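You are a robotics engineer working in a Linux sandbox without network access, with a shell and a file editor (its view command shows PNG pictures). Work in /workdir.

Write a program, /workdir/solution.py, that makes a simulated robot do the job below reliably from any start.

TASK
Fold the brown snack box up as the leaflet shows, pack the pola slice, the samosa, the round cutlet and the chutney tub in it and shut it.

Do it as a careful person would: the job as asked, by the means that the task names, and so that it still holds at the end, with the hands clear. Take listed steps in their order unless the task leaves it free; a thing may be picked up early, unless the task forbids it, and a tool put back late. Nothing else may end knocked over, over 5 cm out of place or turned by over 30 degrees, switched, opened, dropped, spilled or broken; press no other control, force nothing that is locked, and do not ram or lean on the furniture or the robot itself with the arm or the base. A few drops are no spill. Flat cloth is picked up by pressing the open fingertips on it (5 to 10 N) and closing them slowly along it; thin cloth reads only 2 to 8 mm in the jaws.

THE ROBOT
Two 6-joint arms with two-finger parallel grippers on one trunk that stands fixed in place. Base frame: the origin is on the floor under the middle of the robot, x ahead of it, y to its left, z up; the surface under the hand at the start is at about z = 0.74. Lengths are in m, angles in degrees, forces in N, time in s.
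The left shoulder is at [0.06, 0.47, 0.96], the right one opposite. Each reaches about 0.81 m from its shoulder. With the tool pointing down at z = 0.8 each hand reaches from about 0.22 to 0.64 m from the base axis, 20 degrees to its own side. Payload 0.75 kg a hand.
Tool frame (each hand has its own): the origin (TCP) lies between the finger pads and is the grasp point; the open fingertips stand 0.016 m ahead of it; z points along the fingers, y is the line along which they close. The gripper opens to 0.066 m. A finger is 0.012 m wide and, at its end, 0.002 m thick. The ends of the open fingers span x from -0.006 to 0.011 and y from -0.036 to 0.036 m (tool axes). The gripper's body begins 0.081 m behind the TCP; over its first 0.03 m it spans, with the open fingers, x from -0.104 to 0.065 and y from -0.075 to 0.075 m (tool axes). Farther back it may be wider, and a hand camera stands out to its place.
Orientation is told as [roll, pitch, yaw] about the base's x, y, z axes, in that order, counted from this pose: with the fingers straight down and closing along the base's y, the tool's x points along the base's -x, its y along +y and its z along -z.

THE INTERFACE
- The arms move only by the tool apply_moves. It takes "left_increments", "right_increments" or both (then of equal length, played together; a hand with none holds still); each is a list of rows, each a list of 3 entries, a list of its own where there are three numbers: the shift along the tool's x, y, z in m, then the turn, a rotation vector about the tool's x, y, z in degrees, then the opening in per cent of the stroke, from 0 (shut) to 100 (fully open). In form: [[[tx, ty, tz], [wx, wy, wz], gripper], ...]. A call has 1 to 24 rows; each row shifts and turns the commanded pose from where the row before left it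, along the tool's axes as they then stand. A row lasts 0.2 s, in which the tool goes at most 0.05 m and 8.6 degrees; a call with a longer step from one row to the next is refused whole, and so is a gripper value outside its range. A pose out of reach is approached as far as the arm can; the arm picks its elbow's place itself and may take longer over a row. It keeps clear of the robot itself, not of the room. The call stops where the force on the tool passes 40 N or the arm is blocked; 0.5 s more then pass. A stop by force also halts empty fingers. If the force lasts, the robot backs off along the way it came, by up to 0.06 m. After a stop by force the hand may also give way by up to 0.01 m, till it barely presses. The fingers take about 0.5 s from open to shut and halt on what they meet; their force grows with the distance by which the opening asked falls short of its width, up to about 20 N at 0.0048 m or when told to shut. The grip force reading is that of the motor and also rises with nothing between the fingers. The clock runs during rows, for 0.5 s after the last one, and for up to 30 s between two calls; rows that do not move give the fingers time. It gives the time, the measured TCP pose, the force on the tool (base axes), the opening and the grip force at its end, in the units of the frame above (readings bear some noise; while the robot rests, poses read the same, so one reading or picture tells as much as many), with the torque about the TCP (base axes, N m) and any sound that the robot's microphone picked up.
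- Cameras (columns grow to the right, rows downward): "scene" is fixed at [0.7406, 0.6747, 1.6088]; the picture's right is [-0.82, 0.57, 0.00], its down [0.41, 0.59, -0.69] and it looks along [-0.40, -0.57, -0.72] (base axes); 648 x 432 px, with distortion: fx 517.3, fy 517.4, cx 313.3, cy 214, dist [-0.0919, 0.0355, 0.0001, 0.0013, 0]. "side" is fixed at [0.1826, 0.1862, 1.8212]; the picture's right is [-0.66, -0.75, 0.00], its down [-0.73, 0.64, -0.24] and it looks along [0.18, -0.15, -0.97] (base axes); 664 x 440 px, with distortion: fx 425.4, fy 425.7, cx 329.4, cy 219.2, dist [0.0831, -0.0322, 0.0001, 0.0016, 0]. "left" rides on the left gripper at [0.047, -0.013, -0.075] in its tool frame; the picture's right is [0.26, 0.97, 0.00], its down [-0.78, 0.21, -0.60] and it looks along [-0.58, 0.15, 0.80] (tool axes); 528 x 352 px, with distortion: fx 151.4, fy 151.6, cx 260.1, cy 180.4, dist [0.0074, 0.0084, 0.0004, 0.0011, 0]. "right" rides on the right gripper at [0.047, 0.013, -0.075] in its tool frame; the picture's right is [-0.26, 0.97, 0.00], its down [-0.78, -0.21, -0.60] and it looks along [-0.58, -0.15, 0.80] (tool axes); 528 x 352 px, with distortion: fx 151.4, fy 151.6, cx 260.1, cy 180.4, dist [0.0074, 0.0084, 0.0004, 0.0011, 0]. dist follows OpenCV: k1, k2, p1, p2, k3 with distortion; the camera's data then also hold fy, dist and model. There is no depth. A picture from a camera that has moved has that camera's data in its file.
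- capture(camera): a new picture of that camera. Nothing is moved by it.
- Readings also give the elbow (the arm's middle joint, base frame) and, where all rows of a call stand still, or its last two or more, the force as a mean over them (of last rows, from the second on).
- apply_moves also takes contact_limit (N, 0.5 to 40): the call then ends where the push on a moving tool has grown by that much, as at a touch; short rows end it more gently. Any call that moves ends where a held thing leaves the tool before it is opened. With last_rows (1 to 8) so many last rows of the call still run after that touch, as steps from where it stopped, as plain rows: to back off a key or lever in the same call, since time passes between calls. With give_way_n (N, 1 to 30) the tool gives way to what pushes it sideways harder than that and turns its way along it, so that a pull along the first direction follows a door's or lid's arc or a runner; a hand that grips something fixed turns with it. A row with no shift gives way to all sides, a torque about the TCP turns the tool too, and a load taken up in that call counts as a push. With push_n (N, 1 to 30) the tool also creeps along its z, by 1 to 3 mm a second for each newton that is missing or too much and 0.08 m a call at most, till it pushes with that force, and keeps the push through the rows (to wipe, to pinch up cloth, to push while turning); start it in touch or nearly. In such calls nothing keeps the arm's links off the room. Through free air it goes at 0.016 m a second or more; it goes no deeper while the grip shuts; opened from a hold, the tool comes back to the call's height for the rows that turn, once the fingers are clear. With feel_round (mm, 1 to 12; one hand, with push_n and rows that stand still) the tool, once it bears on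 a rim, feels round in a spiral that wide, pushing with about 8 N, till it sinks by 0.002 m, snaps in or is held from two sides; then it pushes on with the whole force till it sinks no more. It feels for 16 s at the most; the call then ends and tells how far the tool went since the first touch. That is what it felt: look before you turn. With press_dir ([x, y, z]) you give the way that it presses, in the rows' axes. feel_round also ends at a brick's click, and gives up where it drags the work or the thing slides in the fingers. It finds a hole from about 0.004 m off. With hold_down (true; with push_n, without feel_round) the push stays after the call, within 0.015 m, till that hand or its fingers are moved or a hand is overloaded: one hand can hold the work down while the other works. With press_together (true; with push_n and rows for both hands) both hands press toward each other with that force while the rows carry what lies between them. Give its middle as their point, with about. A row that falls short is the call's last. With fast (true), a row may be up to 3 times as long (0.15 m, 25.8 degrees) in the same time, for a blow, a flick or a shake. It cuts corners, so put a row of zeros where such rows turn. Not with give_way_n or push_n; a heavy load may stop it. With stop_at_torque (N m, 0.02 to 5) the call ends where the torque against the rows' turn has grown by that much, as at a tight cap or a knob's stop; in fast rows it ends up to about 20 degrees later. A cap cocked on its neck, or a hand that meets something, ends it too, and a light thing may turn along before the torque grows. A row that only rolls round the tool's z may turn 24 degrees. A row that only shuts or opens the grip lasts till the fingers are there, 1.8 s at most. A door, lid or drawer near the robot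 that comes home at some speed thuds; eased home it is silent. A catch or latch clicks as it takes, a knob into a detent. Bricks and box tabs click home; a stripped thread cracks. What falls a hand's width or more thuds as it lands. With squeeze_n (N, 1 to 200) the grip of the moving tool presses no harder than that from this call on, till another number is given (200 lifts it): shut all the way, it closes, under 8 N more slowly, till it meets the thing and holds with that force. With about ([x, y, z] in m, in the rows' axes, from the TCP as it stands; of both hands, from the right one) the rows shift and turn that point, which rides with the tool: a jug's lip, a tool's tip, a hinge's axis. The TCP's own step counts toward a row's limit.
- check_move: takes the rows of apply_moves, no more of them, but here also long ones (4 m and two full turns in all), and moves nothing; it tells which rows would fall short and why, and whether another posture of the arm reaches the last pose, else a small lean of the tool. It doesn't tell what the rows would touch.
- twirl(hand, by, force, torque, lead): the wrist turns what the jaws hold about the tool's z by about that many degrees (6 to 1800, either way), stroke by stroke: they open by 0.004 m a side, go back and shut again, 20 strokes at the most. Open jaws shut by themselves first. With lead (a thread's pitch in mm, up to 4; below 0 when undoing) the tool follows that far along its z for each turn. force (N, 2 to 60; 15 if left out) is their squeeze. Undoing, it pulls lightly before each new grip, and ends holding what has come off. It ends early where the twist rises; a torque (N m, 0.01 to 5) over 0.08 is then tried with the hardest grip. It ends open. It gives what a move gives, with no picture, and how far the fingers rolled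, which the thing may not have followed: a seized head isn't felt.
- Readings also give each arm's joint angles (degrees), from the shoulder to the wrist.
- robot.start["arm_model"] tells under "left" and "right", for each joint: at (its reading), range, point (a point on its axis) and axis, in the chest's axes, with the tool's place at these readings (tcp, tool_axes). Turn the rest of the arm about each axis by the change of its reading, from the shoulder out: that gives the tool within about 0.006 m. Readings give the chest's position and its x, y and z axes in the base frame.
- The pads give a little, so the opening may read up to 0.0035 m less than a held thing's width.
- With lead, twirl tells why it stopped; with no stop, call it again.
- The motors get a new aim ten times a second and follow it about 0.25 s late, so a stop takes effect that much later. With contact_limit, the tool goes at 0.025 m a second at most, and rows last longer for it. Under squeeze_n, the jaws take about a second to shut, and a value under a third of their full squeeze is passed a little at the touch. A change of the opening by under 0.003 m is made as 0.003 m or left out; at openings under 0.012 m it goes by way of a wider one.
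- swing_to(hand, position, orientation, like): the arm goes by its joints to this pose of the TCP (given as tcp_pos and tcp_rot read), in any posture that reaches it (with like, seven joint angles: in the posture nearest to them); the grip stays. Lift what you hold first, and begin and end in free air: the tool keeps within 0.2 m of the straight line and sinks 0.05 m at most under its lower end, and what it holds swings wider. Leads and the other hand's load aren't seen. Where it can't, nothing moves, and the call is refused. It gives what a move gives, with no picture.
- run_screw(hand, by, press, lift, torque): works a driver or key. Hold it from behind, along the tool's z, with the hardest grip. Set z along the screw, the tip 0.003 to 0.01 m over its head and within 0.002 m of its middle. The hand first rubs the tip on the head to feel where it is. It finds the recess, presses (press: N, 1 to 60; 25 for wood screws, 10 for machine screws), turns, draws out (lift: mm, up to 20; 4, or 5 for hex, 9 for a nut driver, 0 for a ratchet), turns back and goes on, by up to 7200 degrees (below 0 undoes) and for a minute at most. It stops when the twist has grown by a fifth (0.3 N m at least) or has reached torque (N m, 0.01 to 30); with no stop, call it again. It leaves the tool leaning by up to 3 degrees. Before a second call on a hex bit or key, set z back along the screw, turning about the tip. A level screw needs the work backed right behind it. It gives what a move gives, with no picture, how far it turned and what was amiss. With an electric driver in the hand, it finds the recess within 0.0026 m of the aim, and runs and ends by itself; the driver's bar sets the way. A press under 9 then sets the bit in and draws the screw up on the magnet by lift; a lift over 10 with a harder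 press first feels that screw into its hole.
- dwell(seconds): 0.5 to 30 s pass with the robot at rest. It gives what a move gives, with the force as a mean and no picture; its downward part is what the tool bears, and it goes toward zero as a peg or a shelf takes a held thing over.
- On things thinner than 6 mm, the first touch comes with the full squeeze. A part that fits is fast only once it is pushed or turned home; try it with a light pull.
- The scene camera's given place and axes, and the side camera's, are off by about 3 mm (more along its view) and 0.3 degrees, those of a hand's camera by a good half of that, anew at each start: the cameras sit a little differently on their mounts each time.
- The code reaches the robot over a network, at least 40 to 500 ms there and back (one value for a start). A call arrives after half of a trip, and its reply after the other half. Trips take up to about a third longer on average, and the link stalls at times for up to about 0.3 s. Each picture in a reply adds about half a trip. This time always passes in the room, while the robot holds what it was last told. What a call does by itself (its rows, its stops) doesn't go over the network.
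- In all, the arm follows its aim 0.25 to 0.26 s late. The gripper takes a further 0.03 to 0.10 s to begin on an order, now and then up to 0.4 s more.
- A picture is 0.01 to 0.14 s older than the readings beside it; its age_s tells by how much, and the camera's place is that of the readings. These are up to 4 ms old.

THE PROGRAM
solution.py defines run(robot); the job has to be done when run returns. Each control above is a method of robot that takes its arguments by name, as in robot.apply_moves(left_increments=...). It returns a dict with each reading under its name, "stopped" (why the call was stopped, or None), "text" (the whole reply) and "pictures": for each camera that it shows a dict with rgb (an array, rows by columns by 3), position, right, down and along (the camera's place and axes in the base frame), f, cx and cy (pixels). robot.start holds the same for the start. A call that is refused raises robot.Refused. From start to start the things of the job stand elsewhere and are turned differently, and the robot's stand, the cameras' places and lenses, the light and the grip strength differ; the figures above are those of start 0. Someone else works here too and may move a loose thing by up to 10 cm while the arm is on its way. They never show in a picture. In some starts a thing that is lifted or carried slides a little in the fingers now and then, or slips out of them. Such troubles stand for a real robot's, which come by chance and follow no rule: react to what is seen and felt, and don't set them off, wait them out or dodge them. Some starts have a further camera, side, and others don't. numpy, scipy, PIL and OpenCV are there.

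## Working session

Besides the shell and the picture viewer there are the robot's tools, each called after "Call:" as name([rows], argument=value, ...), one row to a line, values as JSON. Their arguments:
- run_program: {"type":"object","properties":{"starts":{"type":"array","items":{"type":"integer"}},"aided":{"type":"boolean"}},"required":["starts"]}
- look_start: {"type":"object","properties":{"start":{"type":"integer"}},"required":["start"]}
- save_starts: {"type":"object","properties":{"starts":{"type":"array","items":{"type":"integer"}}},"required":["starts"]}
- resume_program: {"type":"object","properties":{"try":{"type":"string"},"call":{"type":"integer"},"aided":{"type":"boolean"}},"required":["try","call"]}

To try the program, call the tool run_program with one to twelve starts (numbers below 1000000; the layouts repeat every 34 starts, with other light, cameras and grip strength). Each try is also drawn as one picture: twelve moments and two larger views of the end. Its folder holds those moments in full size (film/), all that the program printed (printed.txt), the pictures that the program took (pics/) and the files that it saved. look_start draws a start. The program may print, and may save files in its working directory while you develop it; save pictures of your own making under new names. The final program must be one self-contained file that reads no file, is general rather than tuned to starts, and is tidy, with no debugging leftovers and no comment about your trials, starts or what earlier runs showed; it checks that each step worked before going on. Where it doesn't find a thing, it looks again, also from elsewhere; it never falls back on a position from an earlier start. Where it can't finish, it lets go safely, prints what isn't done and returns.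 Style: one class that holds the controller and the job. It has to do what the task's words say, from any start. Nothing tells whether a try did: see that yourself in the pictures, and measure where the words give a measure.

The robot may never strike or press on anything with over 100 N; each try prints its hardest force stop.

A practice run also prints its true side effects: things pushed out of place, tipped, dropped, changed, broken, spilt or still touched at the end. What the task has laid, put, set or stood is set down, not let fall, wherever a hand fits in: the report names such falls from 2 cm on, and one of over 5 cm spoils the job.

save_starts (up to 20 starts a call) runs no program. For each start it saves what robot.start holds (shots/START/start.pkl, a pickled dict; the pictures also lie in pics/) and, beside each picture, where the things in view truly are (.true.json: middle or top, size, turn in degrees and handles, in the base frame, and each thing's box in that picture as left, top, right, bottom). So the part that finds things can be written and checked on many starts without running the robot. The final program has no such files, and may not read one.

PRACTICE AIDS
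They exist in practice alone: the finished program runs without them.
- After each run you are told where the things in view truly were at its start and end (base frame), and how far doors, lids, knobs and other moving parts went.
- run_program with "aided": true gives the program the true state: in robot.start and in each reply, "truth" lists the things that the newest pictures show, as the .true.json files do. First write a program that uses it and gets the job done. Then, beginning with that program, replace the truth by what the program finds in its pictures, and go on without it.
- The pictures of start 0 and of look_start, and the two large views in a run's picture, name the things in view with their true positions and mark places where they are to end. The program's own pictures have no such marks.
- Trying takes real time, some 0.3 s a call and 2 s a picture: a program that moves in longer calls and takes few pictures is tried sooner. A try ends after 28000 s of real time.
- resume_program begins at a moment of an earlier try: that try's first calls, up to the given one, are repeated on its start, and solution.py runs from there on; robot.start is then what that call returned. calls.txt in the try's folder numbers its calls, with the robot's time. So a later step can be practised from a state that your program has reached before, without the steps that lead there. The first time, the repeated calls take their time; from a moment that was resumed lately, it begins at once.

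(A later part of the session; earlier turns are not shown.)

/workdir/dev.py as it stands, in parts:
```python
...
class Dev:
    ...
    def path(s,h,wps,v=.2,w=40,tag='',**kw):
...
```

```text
truly, at the end (base frame, m): brown snack box middle [0.383, 0.03, 0.741], turned 0.0 degrees; pola slice middle [0.422, 0.072, 0.754], turned -95.0 degrees; brown snack box inside top [0.383, 0.032, 0.743], turned 0.0 degrees; round cutlet middle [0.425, -0.012, 0.752], turned -152.0 degrees; small white board middle [0.501, -0.2, 0.745], turned 104.0 degrees; green napkin middle [0.638, -0.414, 0.763], its own corners [[0.653, -0.417, 0.741], [0.671, -0.31, 0.741], [0.606, -0.345, 0.754], [0.621, -0.533, 0.741]], 23% lying open; brown snack box wall top middle [0.384, -0.068, 0.79], turned to 79.9 degrees (shut 90.0, open 0.0); brown snack box left front ear middle [0.316, -0.069, 0.766], turned to 89.6 degrees (shut 90.0, open 0.0)
truly, parts that move: brown snack box left front ear turns from 90 (shut) to 0 (open) degrees: -0 at the start, -27.9 to 153.8 on the way, 89.6 at the end; brown snack box left side turns from 90 (shut) to 0 (open) degrees: -0 at the start, -0 to 146.5 on the way, 89.6 at the end; brown snack box front wall turns from 90 (shut) to 0 (open) degrees: -0 at the start, -0.2 to 90.7 on the way, 89.5 at the end; brown snack box wall top turns from 90 (shut) to 0 (open) degrees: 0 at the start, -1.1 to 97.6 on the way, 79.9 at the end; brown snack box inner wall turns from 90 (shut) to 0 (open) degrees: 0 at the start, -0.6 to 110.2 on the way, 99.1 at the end; brown snack box right front ear turns from 90 (shut) to 0 (open) degrees: -0 at the start, -27.5 to 152.9 on the way, 89.6 at the end; brown snack box left back ear turns from 90 (shut) to 0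 (open) degrees: 0 at the start, -27.9 to 155.9 on the way, 89.7 at the end; brown snack box back wall turns from 90 (shut) to 0 (open) degrees: -0 at the start, -0.8 to 90.5 on the way, 87.5 at the end
The box is folded, packed and shut.

start 2068: the program ran to its end; ended at 1427 s after 923 calls; force stops 0; side effects: none; picture: runs/167_start2068/film.png
truly, at the start (base frame, m): brown snack box middle [0.396, 0.123, 0.741], turned 18.0 degrees; pola slice middle [0.56, -0.196, 0.761], turned -90.0 degrees; brown snack box inside top [0.395, 0.124, 0.743], turned 18.0 degrees; samosa middle [0.477, -0.197, 0.759], turned -90.0 degrees; round cutlet middle [0.393, -0.197, 0.759], turned 90.0 degrees; chutney tub middle [0.31, -0.197, 0.761], turned -90.0 degrees; small white board middle [0.435, -0.197, 0.745], turned -90.0 degrees; brown snack box inner wall middle [0.451, -0.049, 0.741], turned to 0.0 degrees (shut 90.0, open 0.0); brown snack box left front ear middle [0.32, -0.036, 0.741], turned to -0.0 degrees (shut 90.0, open 0.0); brown snack box left side middle [0.281, 0.086, 0.741], turned to 0.0 degrees (shut 90.0, open 0.0); brown snack box wall top middle [0.442, -0.023, 0.741], turned to -0.0 degrees (shut 90.0, open 0.0); brown snack box front wall middle [0.434, 0.003, 0.741], turned to -0.0 degrees (shut 90.0, open 0.0); brown snack box left back ear middle [0.243, 0.205, 0.741], turned to 0.0 degrees (shut 90.0, open 0.0); brown snack box back wall middle [0.357, 0.242, 0.741], turned to -0.0 degrees (shut 90.0, open 0.0); brown snack box right front ear middle [0.549, 0.038, 0.741], turned to -0.0 degrees (shut 90.0, open 0.0); brown snack box right side middle [0.511, 0.159, 0.741], turned to 0.0 degrees (shut 90.0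, open 0.0)
truly, at the end (base frame, m): brown snack box middle [0.391, 0.022, 0.741], turned 1.0 degrees; pola slice middle [0.442, 0.071, 0.754], turned -117.0 degrees; brown snack box inside top [0.391, 0.024, 0.743], turned 1.0 degrees; round cutlet middle [0.432, -0.024, 0.752], turned 0.0 degrees; chutney tub middle [0.354, -0.018, 0.754], turned -75.0 degrees; small white board middle [0.435, -0.197, 0.745], turned -90.0 degrees; green napkin middle [0.638, -0.413, 0.763], its own corners [[0.653, -0.417, 0.741], [0.671, -0.31, 0.741], [0.606, -0.345, 0.754], [0.621, -0.533, 0.741]], 23% lying open; brown snack box wall top middle [0.392, -0.077, 0.79], turned to 79.5 degrees (shut 90.0, open 0.0); brown snack box left front ear middle [0.325, -0.077, 0.766], turned to 89.6 degrees (shut 90.0, open 0.0); brown snack box front wall middle [0.392, -0.08, 0.766], turned to 89.5 degrees (shut 90.0, open 0.0)
truly, parts that move: brown snack box inner wall turns from 90 (shut) to 0 (open) degrees: 0 at the start, -0.1 to 111.3 on the way, 99.5 at the end; brown snack box left front ear turns from 90 (shut) to 0 (open) degrees: -0 at the start, -27.9 to 153.5 on the way, 89.6 at the end; brown snack box left side turns from 90 (shut) to 0 (open) degrees: 0 at the start, 0 to 146.6 on the way, 89.6 at the end; brown snack box wall top turns from 90 (shut) to 0 (open) degrees: -0 at the start, -1 to 98.1 on the way, 79.5 at the end; brown snack box front wall turns from 90 (shut) to 0 (open) degrees: -0 at the start, -0.2 to 90.6 on the way, 89.5 at the end; brown snack box left back ear turns from 90 (shut) to 0 (open) degrees: 0 at the start, -27.8 to 157.6 on the way, 89.9 at the end; brown snack box back wall turns from 90 (shut) to 0 (open) degrees: -0 at the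 start, -0.8 to 90.5 on the way, 87.6 at the end; brown snack box right front ear turns from 90 (shut) to 0 (open) degrees: -0 at the start, -44.6 to 151.4 on the way, 89.6 at the end
The box is folded, packed and shut.

start 2069: the program ran to its end; ended at 1646 s after 950 calls; force stops 1, the hardest at 40 N; side effects: none; picture: runs/167_start2069/film.png
truly, at the start (base frame, m): brown snack box middle [0.488, 0.135, 0.741], turned -8.0 degrees; pola slice middle [0.65, -0.177, 0.761], turned -90.0 degrees; brown snack box inside top [0.488, 0.137, 0.743], turned -8.0 degrees; samosa middle [0.568, -0.178, 0.759], turned -90.0 degrees; round cutlet middle [0.483, -0.178, 0.759], turned 90.0 degrees; chutney tub middle [0.4, -0.178, 0.761], turned -90.0 degrees; brown snack box left side middle [0.368, 0.151, 0.741], turned to 0.0 degrees (shut 90.0, open 0.0); small white board middle [0.525, -0.178, 0.745], turned -90.0 degrees; brown snack box left front ear middle [0.351, 0.025, 0.741], turned to -0.0 degrees (shut 90.0, open 0.0); brown snack box left back ear middle [0.385, 0.275, 0.741], turned to 0.0 degrees (shut 90.0, open 0.0); brown snack box front wall middle [0.471, 0.01, 0.741], turned to -0.0 degrees (shut 90.0, open 0.0); brown snack box wall top middle [0.467, -0.017, 0.741], turned to -0.0 degrees (shut 90.0, open 0.0); brown snack box inner wall middle [0.464, -0.043, 0.741], turned to 0.0 degrees (shut 90.0, open 0.0); brown snack box back wall middle [0.505, 0.26, 0.741], turned to -0.0 degrees (shut 90.0, open 0.0); brown snack box right side middle [0.607, 0.119, 0.741], turned to 0.0 degrees (shut 90.0, open 0.0); brown snack box left lid wing middle [0.411, 0.397, 0.741], turned to 0.0 degrees (shut 90.0,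 open 0.0)
truly, at the end (base frame, m): brown snack box middle [0.408, 0.029, 0.741], turned 0.0 degrees; brown snack box inside top [0.408, 0.03, 0.743], turned 0.0 degrees; samosa middle [0.369, 0.068, 0.752], turned -14.0 degrees; chutney tub middle [0.369, -0.013, 0.754], turned -75.0 degrees; small white board middle [0.526, -0.178, 0.745], turned -90.0 degrees; brown snack box wall top middle [0.409, -0.07, 0.79], turned to 81.8 degrees (shut 90.0, open 0.0); brown snack box left front ear middle [0.341, -0.07, 0.766], turned to 89.6 degrees (shut 90.0, open 0.0)
truly, parts that move: brown snack box left side turns from 90 (shut) to 0 (open) degrees: 0 at the start, 0 to 148 on the way, 89.5 at the end; brown snack box left front ear turns from 90 (shut) to 0 (open) degrees: -0 at the start, -29.1 to 153.3 on the way, 89.6 at the end; brown snack box left back ear turns from 90 (shut) to 0 (open) degrees: 0 at the start, -29.3 to 157.8 on the way, 89.7 at the end; brown snack box front wall turns from 90 (shut) to 0 (open) degrees: -0 at the start, -0.2 to 90.6 on the way, 89.6 at the end; brown snack box wall top turns from 90 (shut) to 0 (open) degrees: -0 at the start, -0.9 to 97.6 on the way, 81.8 at the end; brown snack box inner wall turns from 90 (shut) to 0 (open) degrees: 0 at the start, 0 to 110.5 on the way, 98.7 at the end; brown snack box back wall turns from 90 (shut) to 0 (open) degrees: -0 at the start, -0.8 to 90.5 on the way, 87.5 at the end; brown snack box right side turns from 90 (shut) to 0 (open) degrees: 0 at the start, 0 to 146.8 on the way, 89.5 at the end
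The box is folded, packed and shut.

start 2070: the program ran to its end; ended at 1820 s after 929 calls; force stops 1, the hardest at 42 N; side effects: none; picture: runs/167_start2070/film.png
truly, at the start (base frame, m): brown snack box middle [0.489, 0.174, 0.741], turned 2.0 degrees; pola slice middle [0.553, -0.196, 0.761], turned -90.0 degrees; brown snack box inside top [0.489, 0.176, 0.743], turned 2.0 degrees; samosa middle [0.471, -0.197, 0.759], turned -90.0 degrees; round cutlet middle [0.387, -0.198, 0.759], turned 90.0 degrees; chutney tub middle [0.304, -0.198, 0.761], turned -90.0 degrees; small white board middle [0.428, -0.197, 0.745], turned -90.0 degrees; brown snack box left front ear middle [0.373, 0.043, 0.741], turned to -0.0 degrees (shut 90.0, open 0.0); brown snack box left side middle [0.369, 0.17, 0.741], turned to 0.0 degrees (shut 90.0, open 0.0); brown snack box inner wall middle [0.495, -0.006, 0.741], turned to 0.0 degrees (shut 90.0, open 0.0); brown snack box wall top middle [0.494, 0.021, 0.741], turned to -0.0 degrees (shut 90.0, open 0.0); brown snack box front wall middle [0.493, 0.048, 0.741], turned to -0.0 degrees (shut 90.0, open 0.0); brown snack box left back ear middle [0.365, 0.295, 0.741], turned to 0.0 degrees (shut 90.0, open 0.0); brown snack box back wall middle [0.485, 0.3, 0.741], turned to -0.0 degrees (shut 90.0, open 0.0)
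truly, at the end (base frame, m): brown snack box middle [0.386, 0.018, 0.741], turned 0.0 degrees; pola slice middle [0.432, 0.069, 0.754], turned -145.0 degrees; brown snack box inside top [0.386, 0.019, 0.743], turned 0.0 degrees; round cutlet middle [0.424, -0.025, 0.752], turned -61.0 degrees; chutney tub middle [0.348, -0.023, 0.754], turned -75.0 degrees; small white board middle [0.429, -0.197, 0.745], turned -90.0 degrees; green napkin middle [0.638, -0.414, 0.763], its own corners [[0.653, -0.417, 0.741], [0.671, -0.31, 0.741], [0.606, -0.345, 0.754], [0.621, -0.533, 0.741]], 23% lying open; brown snack box wall top middle [0.385, -0.081, 0.79], turned to 80.1 degrees (shut 90.0, open 0.0); brown snack box left front ear middle [0.318, -0.08, 0.766], turned to 89.6 degrees (shut 90.0, open 0.0); brown snack box front wall middle [0.385, -0.084, 0.766], turned to 89.5 degrees (shut 90.0, open 0.0); brown snack box inner wall middle [0.385, -0.077, 0.767], turned to 98.9 degrees (shut 90.0, open 0.0)
truly, parts that move: brown snack box left front ear turns from 90 (shut) to 0 (open) degrees: -0 at the start, -27.9 to 152.3 on the way, 89.6 at the end; brown snack box left side turns from 90 (shut) to 0 (open) degrees: 0 at the start, 0 to 146.8 on the way, 89.6 at the end; brown snack box inner wall turns from 90 (shut) to 0 (open) degrees: 0 at the start, -0.6 to 110.8 on the way, 98.9 at the end; brown snack box wall top turns from 90 (shut) to 0 (open) degrees: -0 at the start, -1.2 to 98 on the way, 80.1 at the end; brown snack box front wall turns from 90 (shut) to 0 (open) degrees: -0 at the start, -0.2 to 90.5 on the way, 89.5 at the end; brown snack box left back ear turns from 90 (shut) to 0 (open) degrees: 0 at the start, -27.9 to 157.8 on the way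, 90.1 at the end; brown snack box back wall turns from 90 (shut) to 0 (open) degrees: -0 at the start, -0.7 to 90.5 on the way, 87.5 at the end; brown snack box lid flap turns from 90 (shut) to 0 (open) degrees: 0 at the start, 0 to 116.5 on the way, 85.3 at the end
The box is folded, packed and shut.

start 2071: the program ran to its end; ended at 1689 s after 979 calls; force stops 3, the hardest at 40 N; side effects: none; picture: runs/167_start2071/film.png
truly, at the start (base frame, m): brown snack box middle [0.474, 0.173, 0.741], turned -12.0 degrees; pola slice middle [0.681, -0.237, 0.761], turned -94.0 degrees; brown snack box inside top [0.475, 0.175, 0.743], turned -12.0 degrees; samosa middle [0.598, -0.233, 0.759], turned -94.0 degrees; round cutlet middle [0.514, -0.227, 0.759], turned 86.0 degrees; chutney tub middle [0.431, -0.222, 0.761], turned -94.0 degrees; small white board middle [0.556, -0.23, 0.745], turned -94.0 degrees; brown snack box inner wall middle [0.438, -0.003, 0.741], turned to 0.0 degrees (shut 90.0, open 0.0); brown snack box wall top middle [0.444, 0.023, 0.741], turned to -0.0 degrees (shut 90.0, open 0.0); brown snack box left front ear middle [0.331, 0.073, 0.741], turned to -0.0 degrees (shut 90.0, open 0.0); brown snack box front wall middle [0.449, 0.05, 0.741], turned to -0.0 degrees (shut 90.0, open 0.0); brown snack box left side middle [0.356, 0.198, 0.741], turned to 0.0 degrees (shut 90.0, open 0.0); brown snack box right front ear middle [0.567, 0.024, 0.741], turned to -0.0 degrees (shut 90.0, open 0.0); brown snack box left back ear middle [0.382, 0.32, 0.741], turned to 0.0 degrees (shut 90.0, open 0.0); green napkin middle [0.688, -0.413, 0.763], its own corners [[0.703, -0.417, 0.741], [0.721, -0.309, 0.741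], [0.656, -0.345, 0.754], [0.671, -0.533, 0.741]], 23% lying open; brown snack box back wall middle [0.5, 0.297, 0.741], turned to -0.0 degrees (shut 90.0, open 0.0)
truly, at the end (base frame, m): brown snack box middle [0.388, 0.021, 0.741], turned 0.0 degrees; brown snack box inside top [0.388, 0.023, 0.743], turned 0.0 degrees; samosa middle [0.349, 0.063, 0.752], turned -17.0 degrees; chutney tub middle [0.35, -0.02, 0.754], turned -34.0 degrees; small white board middle [0.556, -0.23, 0.745], turned -94.0 degrees; brown snack box wall top middle [0.389, -0.077, 0.79], turned to 81.6 degrees (shut 90.0, open 0.0); brown snack box left front ear middle [0.321, -0.078, 0.766], turned to 89.6 degrees (shut 90.0, open 0.0)
truly, parts that move: brown snack box inner wall turns from 90 (shut) to 0 (open) degrees: 0 at the start, -0.1 to 112.2 on the way, 98.4 at the end; brown snack box wall top turns from 90 (shut) to 0 (open) degrees: -0 at the start, -1 to 97.4 on the way, 81.6 at the end; brown snack box left front ear turns from 90 (shut) to 0 (open) degrees: -0 at the start, -27.9 to 153.4 on the way, 89.6 at the end; brown snack box front wall turns from 90 (shut) to 0 (open) degrees: -0 at the start, -0.2 to 90.7 on the way, 89.5 at the end; brown snack box left side turns from 90 (shut) to 0 (open) degrees: 0 at the start, 0 to 146.6 on the way, 89.6 at the end; brown snack box right front ear turns from 90 (shut) to 0 (open) degrees: -0 at the start, -30.8 to 153.8 on the way, 89.6 at the end; brown snack box left back ear turns from 90 (shut) to 0 (open) degrees: 0 at the start, -27.9 to 158.3 on the way, 89.7 at the end; brown snack box back wall turns from 90 (shut) to 0 (open) degrees: -0 at the start, -0.5 to 90.5 on the way, 87.5 at the end
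The box is folded, packed and shut.

start 2072: the program ran to its end; ended at 1562 s after 983 calls; force stops 2, the hardest at 42 N; side effects: none; picture: runs/167_start2072/film.png
truly, at the start (base frame, m): brown snack box middle [0.401, 0.105, 0.741], turned -9.0 degrees; pola slice middle [0.55, -0.157, 0.761], turned -86.0 degrees; brown snack box inside top [0.401, 0.107, 0.743], turned -9.0 degrees; samosa middle [0.468, -0.164, 0.759], turned -86.0 degrees; round cutlet middle [0.384, -0.17, 0.759], turned 94.0 degrees; chutney tub middle [0.301, -0.176, 0.761], turned -86.0 degrees; small white board middle [0.425, -0.167, 0.745], turned -86.0 degrees; brown snack box left side middle [0.282, 0.125, 0.741], turned to 0.0 degrees (shut 90.0, open 0.0); brown snack box left back ear middle [0.302, 0.248, 0.741], turned to 0.0 degrees (shut 90.0, open 0.0); brown snack box left front ear middle [0.261, -0.001, 0.741], turned to -0.0 degrees (shut 90.0, open 0.0); brown snack box back wall middle [0.421, 0.229, 0.741], turned to -0.0 degrees (shut 90.0, open 0.0); brown snack box front wall middle [0.38, -0.019, 0.741], turned to -0.0 degrees (shut 90.0, open 0.0); brown snack box inner wall middle [0.372, -0.072, 0.741], turned to 0.0 degrees (shut 90.0, open 0.0); brown snack box wall top middle [0.376, -0.046, 0.741], turned to -0.0 degrees (shut 90.0, open 0.0); brown snack box right side middle [0.52, 0.086, 0.741], turned to 0.0 degrees (shut 90.0, open 0.0); brown snack box right front ear middle [0.499, -0.04, 0.741], turned to -0.0 degrees (shut 90.0, open 0.0)
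truly, at the end (base frame, m): brown snack box middle [0.382, 0.037, 0.741], turned 0.0 degrees; brown snack box inside top [0.382, 0.038, 0.743], turned 0.0 degrees; small white board middle [0.425, -0.167, 0.745], turned -86.0 degrees; green napkin middle [0.638, -0.414, 0.763], its own corners [[0.653, -0.417, 0.741], [0.671, -0.31, 0.741], [0.606, -0.345, 0.754], [0.621, -0.533, 0.741]], 23% lying open; brown snack box wall top middle [0.382, -0.062, 0.79], turned to 81.0 degrees (shut 90.0, open 0.0)
truly, parts that move: brown snack box left side turns from 90 (shut) to 0 (open) degrees: 0 at the start, 0 to 147.6 on the way, 89.5 at the end; brown snack box left back ear turns from 90 (shut) to 0 (open) degrees: 0 at the start, -31.5 to 155.7 on the way, 89.7 at the end; brown snack box left front ear turns from 90 (shut) to 0 (open) degrees: -0 at the start, -31.6 to 153.4 on the way, 89.6 at the end; brown snack box back wall turns from 90 (shut) to 0 (open) degrees: -0 at the start, -1 to 90.5 on the way, 87.5 at the end; brown snack box front wall turns from 90 (shut) to 0 (open) degrees: -0 at the start, -0.2 to 90.6 on the way, 89.5 at the end; brown snack box inner wall turns from 90 (shut) to 0 (open) degrees: 0 at the start, -0.1 to 107.7 on the way, 98.4 at the end; brown snack box wall top turns from 90 (shut) to 0 (open) degrees: -0 at the start, -1 to 97.7 on the way, 81 at the end; brown snack box right side turns from 90 (shut) to 0 (open) degrees: 0 at the start, 0 to 146.8 on the way, 89.5 at the end
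The box is folded, packed and shut.

start 2088: the program ran to its end; ended at 1459 s after 882 calls; force stops 1, the hardest at 40 N; side effects: none; picture: runs/167_start2088/film.png
truly, at the start (base frame, m): brown snack box middle [0.385, 0.176, 0.741], turned 1.0 degrees; pola slice middle [0.559, -0.197, 0.761], turned -95.0 degrees; brown snack box inside top [0.385, 0.178, 0.743], turned 1.0 degrees; samosa middle [0.477, -0.19, 0.759], turned -95.0 degrees; round cutlet middle [0.393, -0.183, 0.759], turned 85.0 degrees; chutney tub middle [0.31, -0.176, 0.761], turned -95.0 degrees; brown snack box left side middle [0.264, 0.173, 0.741], turned to 0.0 degrees (shut 90.0, open 0.0); brown snack box left front ear middle [0.267, 0.046, 0.741], turned to -0.0 degrees (shut 90.0, open 0.0); brown snack box front wall middle [0.388, 0.05, 0.741], turned to -0.0 degrees (shut 90.0, open 0.0); brown snack box wall top middle [0.389, 0.023, 0.741], turned to -0.0 degrees (shut 90.0, open 0.0); brown snack box inner wall middle [0.389, -0.004, 0.741], turned to 0.0 degrees (shut 90.0, open 0.0); small white board middle [0.434, -0.187, 0.745], turned -95.0 degrees; brown snack box left back ear middle [0.262, 0.298, 0.741], turned to 0.0 degrees (shut 90.0, open 0.0); brown snack box back wall middle [0.382, 0.302, 0.741], turned to -0.0 degrees (shut 90.0, open 0.0); brown snack box right side middle [0.506, 0.179, 0.741], turned to 0.0 degrees (shut 90.0, open 0.0); brown snack box right front ear middle [0.508, 0.051, 0.741], turned to -0.0 degrees (shut 90.0, open 0.0)
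truly, at the end (base frame, m): brown snack box middle [0.388, 0.031, 0.741], turned 0.0 degrees; pola slice middle [0.432, 0.08, 0.754], turned -146.0 degrees; brown snack box inside top [0.388, 0.033, 0.743], turned 0.0 degrees; round cutlet middle [0.427, -0.013, 0.752], turned -80.0 degrees; chutney tub middle [0.348, -0.011, 0.754], turned -80.0 degrees; small white board middle [0.434, -0.187, 0.745], turned -95.0 degrees; green napkin middle [0.638, -0.414, 0.763], its own corners [[0.653, -0.417, 0.741], [0.671, -0.31, 0.741], [0.606, -0.345, 0.754], [0.621, -0.533, 0.741]], 23% lying open; brown snack box wall top middle [0.389, -0.067, 0.79], turned to 80.5 degrees (shut 90.0, open 0.0); brown snack box left front ear middle [0.321, -0.068, 0.766], turned to 89.6 degrees (shut 90.0, open 0.0)
truly, parts that move: brown snack box left side turns from 90 (shut) to 0 (open) degrees: 0 at the start, 0 to 147.1 on the way, 89.5 at the end; brown snack box left front ear turns from 90 (shut) to 0 (open) degrees: -0 at the start, -29.5 to 152.6 on the way, 89.6 at the end; brown snack box front wall turns from 90 (shut) to 0 (open) degrees: -0 at the start, -0.2 to 90.5 on the way, 89.5 at the end; brown snack box wall top turns from 90 (shut) to 0 (open) degrees: -0 at the start, -0.7 to 98.1 on the way, 80.5 at the end; brown snack box inner wall turns from 90 (shut) to 0 (open) degrees: 0 at the start, -0.1 to 109.8 on the way, 99 at the end; brown snack box left back ear turns from 90 (shut) to 0 (open) degrees: 0 at the start, -29.4 to 152.9 on the way, 90 at the end; brown snack box back wall turns from 90 (shut) to 0 (open) degrees: -0 at the start, -0.8 to 90.5 on the way, 87.5 at the end; brown snack box right side turns from 90 (shut) to 0 (open) degrees: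 0 at the start, 0 to 152 on the way, 89.5 at the end
The box is folded, packed and shut.

start 2089: the program ran to its end; ended at 1624 s after 892 calls; force stops 0; side effects: none; picture: runs/167_start2089/film.png
truly, at the start (base frame, m): brown snack box middle [0.459, 0.092, 0.741], turned 8.0 degrees; pola slice middle [0.558, -0.199, 0.761], turned -89.0 degrees; brown snack box inside top [0.458, 0.094, 0.743], turned 8.0 degrees; samosa middle [0.475, -0.202, 0.759], turned -89.0 degrees; round cutlet middle [0.391, -0.204, 0.759], turned 91.0 degrees; chutney tub middle [0.308, -0.205, 0.761], turned -89.0 degrees; brown snack box left side middle [0.339, 0.075, 0.741], turned to 0.0 degrees (shut 90.0, open 0.0); brown snack box left back ear middle [0.321, 0.198, 0.741], turned to 0.0 degrees (shut 90.0, open 0.0); brown snack box back wall middle [0.44, 0.217, 0.741], turned to -0.0 degrees (shut 90.0, open 0.0); brown snack box left front ear middle [0.358, -0.051, 0.741], turned to -0.0 degrees (shut 90.0, open 0.0); small white board middle [0.433, -0.203, 0.745], turned -89.0 degrees; brown snack box front wall middle [0.477, -0.032, 0.741], turned to -0.0 degrees (shut 90.0, open 0.0); brown snack box left lid wing middle [0.312, 0.323, 0.741], turned to 0.0 degrees (shut 90.0, open 0.0); brown snack box wall top middle [0.481, -0.059, 0.741], turned to -0.0 degrees (shut 90.0, open 0.0); brown snack box right side middle [0.578, 0.11, 0.741], turned to 0.0 degrees (shut 90.0, open 0.0); brown snack box lid middle [0.422, 0.336, 0.741], turned to 0.0 degrees (shut 90.0, open 0.0)
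truly, at the end (base frame, m): brown snack box middle [0.387, 0.021, 0.741], turned 0.0 degrees; pola slice middle [0.435, 0.068, 0.754], turned -116.0 degrees; brown snack box inside top [0.387, 0.022, 0.743], turned 0.0 degrees; round cutlet middle [0.427, -0.02, 0.752], turned -58.0 degrees; chutney tub middle [0.35, -0.017, 0.754], turned -74.0 degrees; small white board middle [0.433, -0.203, 0.745], turned -89.0 degrees; green napkin middle [0.638, -0.414, 0.763], its own corners [[0.653, -0.417, 0.741], [0.671, -0.31, 0.741], [0.606, -0.345, 0.754], [0.621, -0.533, 0.741]], 23% lying open; brown snack box wall top middle [0.388, -0.078, 0.79], turned to 80.6 degrees (shut 90.0, open 0.0); brown snack box front wall middle [0.388, -0.081, 0.766], turned to 89.5 degrees (shut 90.0, open 0.0)
truly, parts that move: brown snack box left side turns from 90 (shut) to 0 (open) degrees: 0 at the start, 0 to 156 on the way, 89.8 at the end; brown snack box left back ear turns from 90 (shut) to 0 (open) degrees: 0 at the start, -62.8 to 155.3 on the way, 90 at the end; brown snack box back wall turns from 90 (shut) to 0 (open) degrees: -0 at the start, -0.8 to 90.5 on the way, 87.5 at the end; brown snack box left front ear turns from 90 (shut) to 0 (open) degrees: -0 at the start, -62.8 to 151.8 on the way, 89.6 at the end; brown snack box front wall turns from 90 (shut) to 0 (open) degrees: -0 at the start, -0.2 to 90.5 on the way, 89.5 at the end; brown snack box left lid wing turns from 90 (shut) to 0 (open) degrees: 0 at the start, 0 to 163.1 on the way, 88.2 at the end; brown snack box wall top turns from 90 (shut) to 0 (open) degrees: -0 at the start, -1.1 to 97.2 on the way, 80.6 at the end; brown snack box right side turns from 90 (shut) to 0 (open) degrees: 0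 at the start, 0 to 146 on the way, 89.6 at the end
The box is folded, packed and shut.

start 2096: the program ran to its end; ended at 1573 s after 950 calls; force stops 1, the hardest at 40 N; side effects: none; picture: runs/167_start2096/film.png
truly, at the start (base frame, m): brown snack box middle [0.396, 0.133, 0.741], turned -22.0 degrees; pola slice middle [0.551, -0.187, 0.761], turned -94.0 degrees; brown snack box inside top [0.397, 0.135, 0.743], turned -22.0 degrees; samosa middle [0.469, -0.183, 0.759], turned -94.0 degrees; round cutlet middle [0.384, -0.177, 0.759], turned 86.0 degrees; chutney tub middle [0.302, -0.172, 0.761], turned -94.0 degrees; small white board middle [0.426, -0.18, 0.745], turned -94.0 degrees; brown snack box front wall middle [0.348, 0.017, 0.741], turned to -0.0 degrees (shut 90.0, open 0.0); brown snack box wall top middle [0.338, -0.009, 0.741], turned to -0.0 degrees (shut 90.0, open 0.0); brown snack box inner wall middle [0.328, -0.033, 0.741], turned to 0.0 degrees (shut 90.0, open 0.0); brown snack box left front ear middle [0.236, 0.061, 0.741], turned to -0.0 degrees (shut 90.0, open 0.0); brown snack box left side middle [0.284, 0.179, 0.741], turned to 0.0 degrees (shut 90.0, open 0.0); brown snack box right front ear middle [0.459, -0.031, 0.741], turned to -0.0 degrees (shut 90.0, open 0.0); brown snack box right side middle [0.508, 0.087, 0.741], turned to 0.0 degrees (shut 90.0, open 0.0); brown snack box back wall middle [0.444, 0.249, 0.741], turned to -0.0 degrees (shut 90.0, open 0.0); brown snack box left back ear middle [0.332, 0.295, 0.741], turned to 0.0 degrees (shut 90.0, open 0.0)
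truly, at the end (base frame, m): brown snack box middle [0.39, 0.03, 0.741], turned 1.0 degrees; pola slice middle [0.436, 0.08, 0.754], turned -148.0 degrees; brown snack box inside top [0.39, 0.032, 0.743], turned 1.0 degrees; round cutlet middle [0.431, -0.011, 0.752], turned -107.0 degrees; chutney tub middle [0.353, -0.009, 0.754], turned -94.0 degrees; small white board middle [0.427, -0.18, 0.745], turned -94.0 degrees; green napkin middle [0.638, -0.414, 0.763], its own corners [[0.653, -0.417, 0.741], [0.671, -0.31, 0.741], [0.606, -0.345, 0.754], [0.621, -0.533, 0.741]], 23% lying open; brown snack box wall top middle [0.391, -0.068, 0.79], turned to 80.8 degrees (shut 90.0, open 0.0); brown snack box left front ear middle [0.323, -0.069, 0.766], turned to 89.6 degrees (shut 90.0, open 0.0)
truly, parts that move: brown snack box front wall turns from 90 (shut) to 0 (open) degrees: -0 at the start, -0.2 to 90.5 on the way, 89.5 at the end; brown snack box wall top turns from 90 (shut) to 0 (open) degrees: -0 at the start, -0.9 to 97.4 on the way, 80.8 at the end; brown snack box inner wall turns from 90 (shut) to 0 (open) degrees: 0 at the start, -0.3 to 115.1 on the way, 98.3 at the end; brown snack box left front ear turns from 90 (shut) to 0 (open) degrees: -0 at the start, -27.9 to 153.7 on the way, 89.6 at the end; brown snack box left side turns from 90 (shut) to 0 (open) degrees: 0 at the start, 0 to 146.5 on the way, 89.6 at the end; brown snack box right front ear turns from 90 (shut) to 0 (open) degrees: -0 at the start, -40 to 148 on the way, 89.6 at the end; brown snack box right side turns from 90 (shut) to 0 (open) degrees: 0 at the start, 0 to 149.7 on the way, 89.6 at the end; brown snack box back wall turns from 90 (shut) to 0 (open) degrees: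 -0 at the start, -0.5 to 90.5 on the way, 87.5 at the end
The box is folded, packed and shut.
```

```bash
cd /workdir; cat ends.py; python3 ends.py 167; cp v/m.png v/ends167.png
```

```text
import sys,glob,cv2,numpy as np
ims=[]
for r in sorted(glob.glob(f'runs/{sys.argv[1]}_*')):
    im=cv2.imread(sorted(glob.glob(r+'/film/*.png'))[-1])[130:370,150:490]
    im=cv2.resize(im,None,fx=1.25,fy=1.25,interpolation=cv2.INTER_CUBIC); cv2.putText(im,r.split('start')[1],(4,18),0,.6,(0,255,255),2); ims.append(im)
while len(ims)%4: ims.append(ims[0]*0)
cv2.imwrite('v/m.png',np.vstack([np.hstack(ims[i:i+4]) for i in range(0,len(ims),4)]))
```

View /workdir/v/m.png

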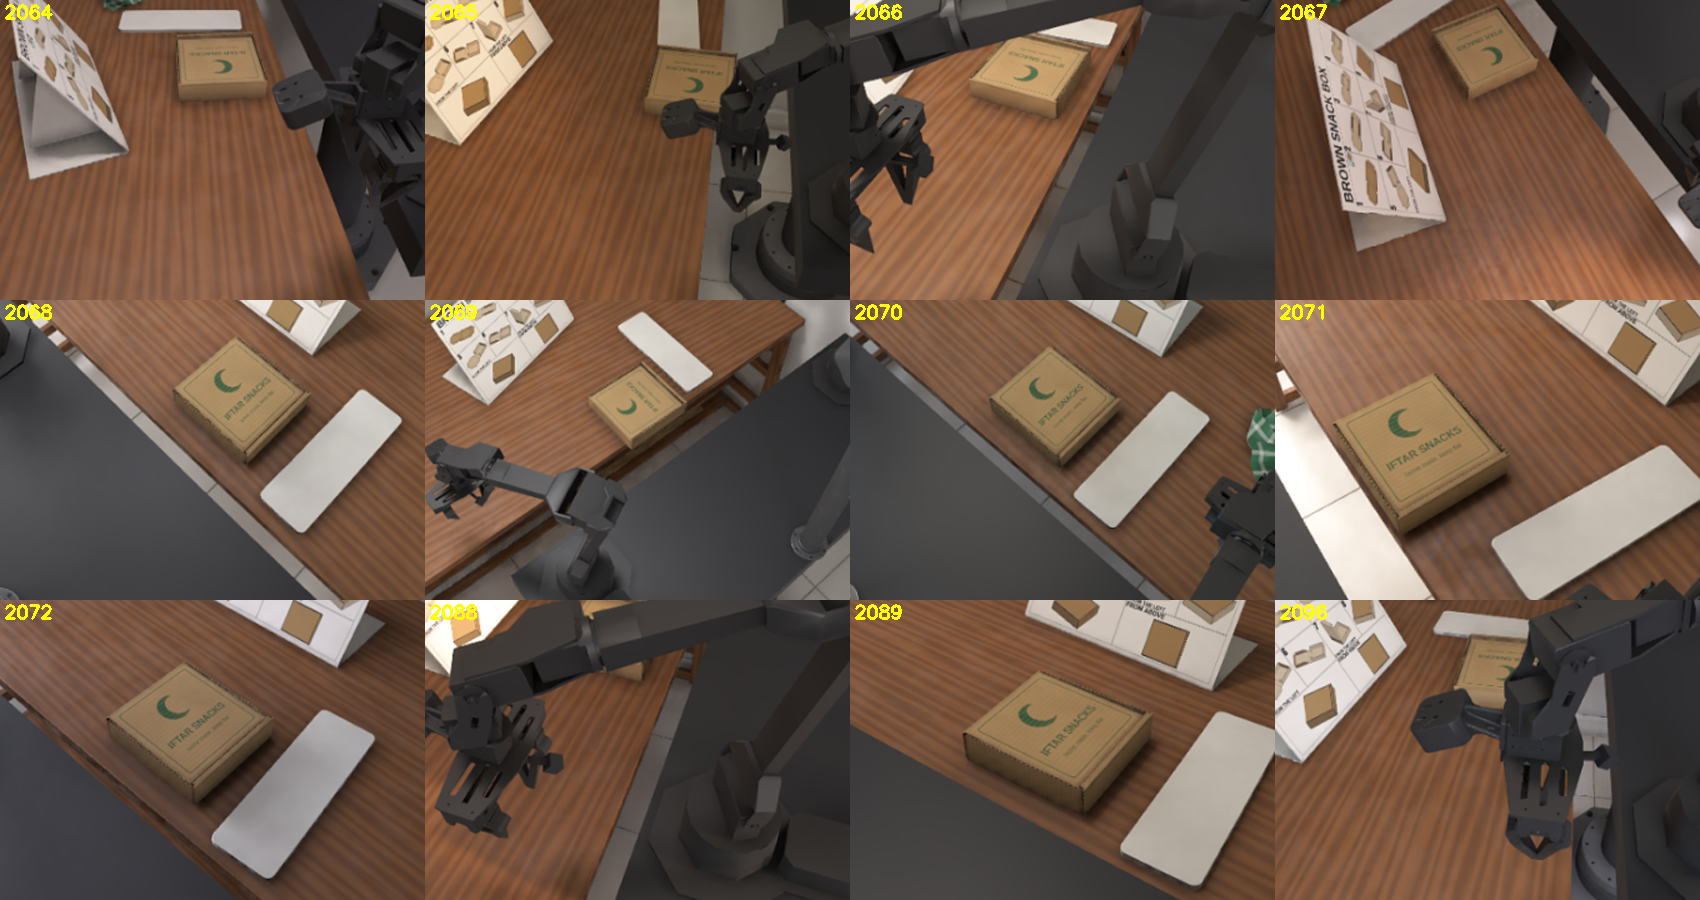

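```bash
cd /workdir; cat > inside.py <<'E'
import sys,glob,cv2,os,numpy as np
A=[];B=[]
for r in sorted(glob.glob(f'runs/{sys.argv[1]}_*')):
    fs=sorted(glob.glob(r+'/pics/*_right.png'),key=lambda f:int(os.path.basename(f).split('_')[0]))
    def tub(f):
        h=cv2.cvtColor(cv2.imread(f)[40:260,120:420],cv2.COLOR_BGR2HSV); return ((h[...,0]>38)&(h[...,0]<62)&(h[...,1]>110)&(h[...,2]>70)).sum()
    k=max(i for i in range(len(fs)-16,len(fs)) if tub(fs[i])>700 and True) if any(tub(f)>700 for f in fs[-16:]) else -1
    for L,f in((A,fs[k]),(B,fs[-1])):
        im=cv2.resize(cv2.imread(f)[0:300,70:470],(400,300)); cv2.putText(im,r.split('start')[1]+' '+os.path.basename(f)[:4],(4,18),0,.6,(0,255,255),2); L.append(im)
for L,n in((A,'a'),(B,'b')):
    while len(L)%4: L.append(L[0]*0)
    cv2.imwrite(f'v/{n}.png',np.vstack([np.hstack(L[i:i+4]) for i in range(0,len(L),4)]))
E
python3 inside.py 167
```

```text
(no output)
```

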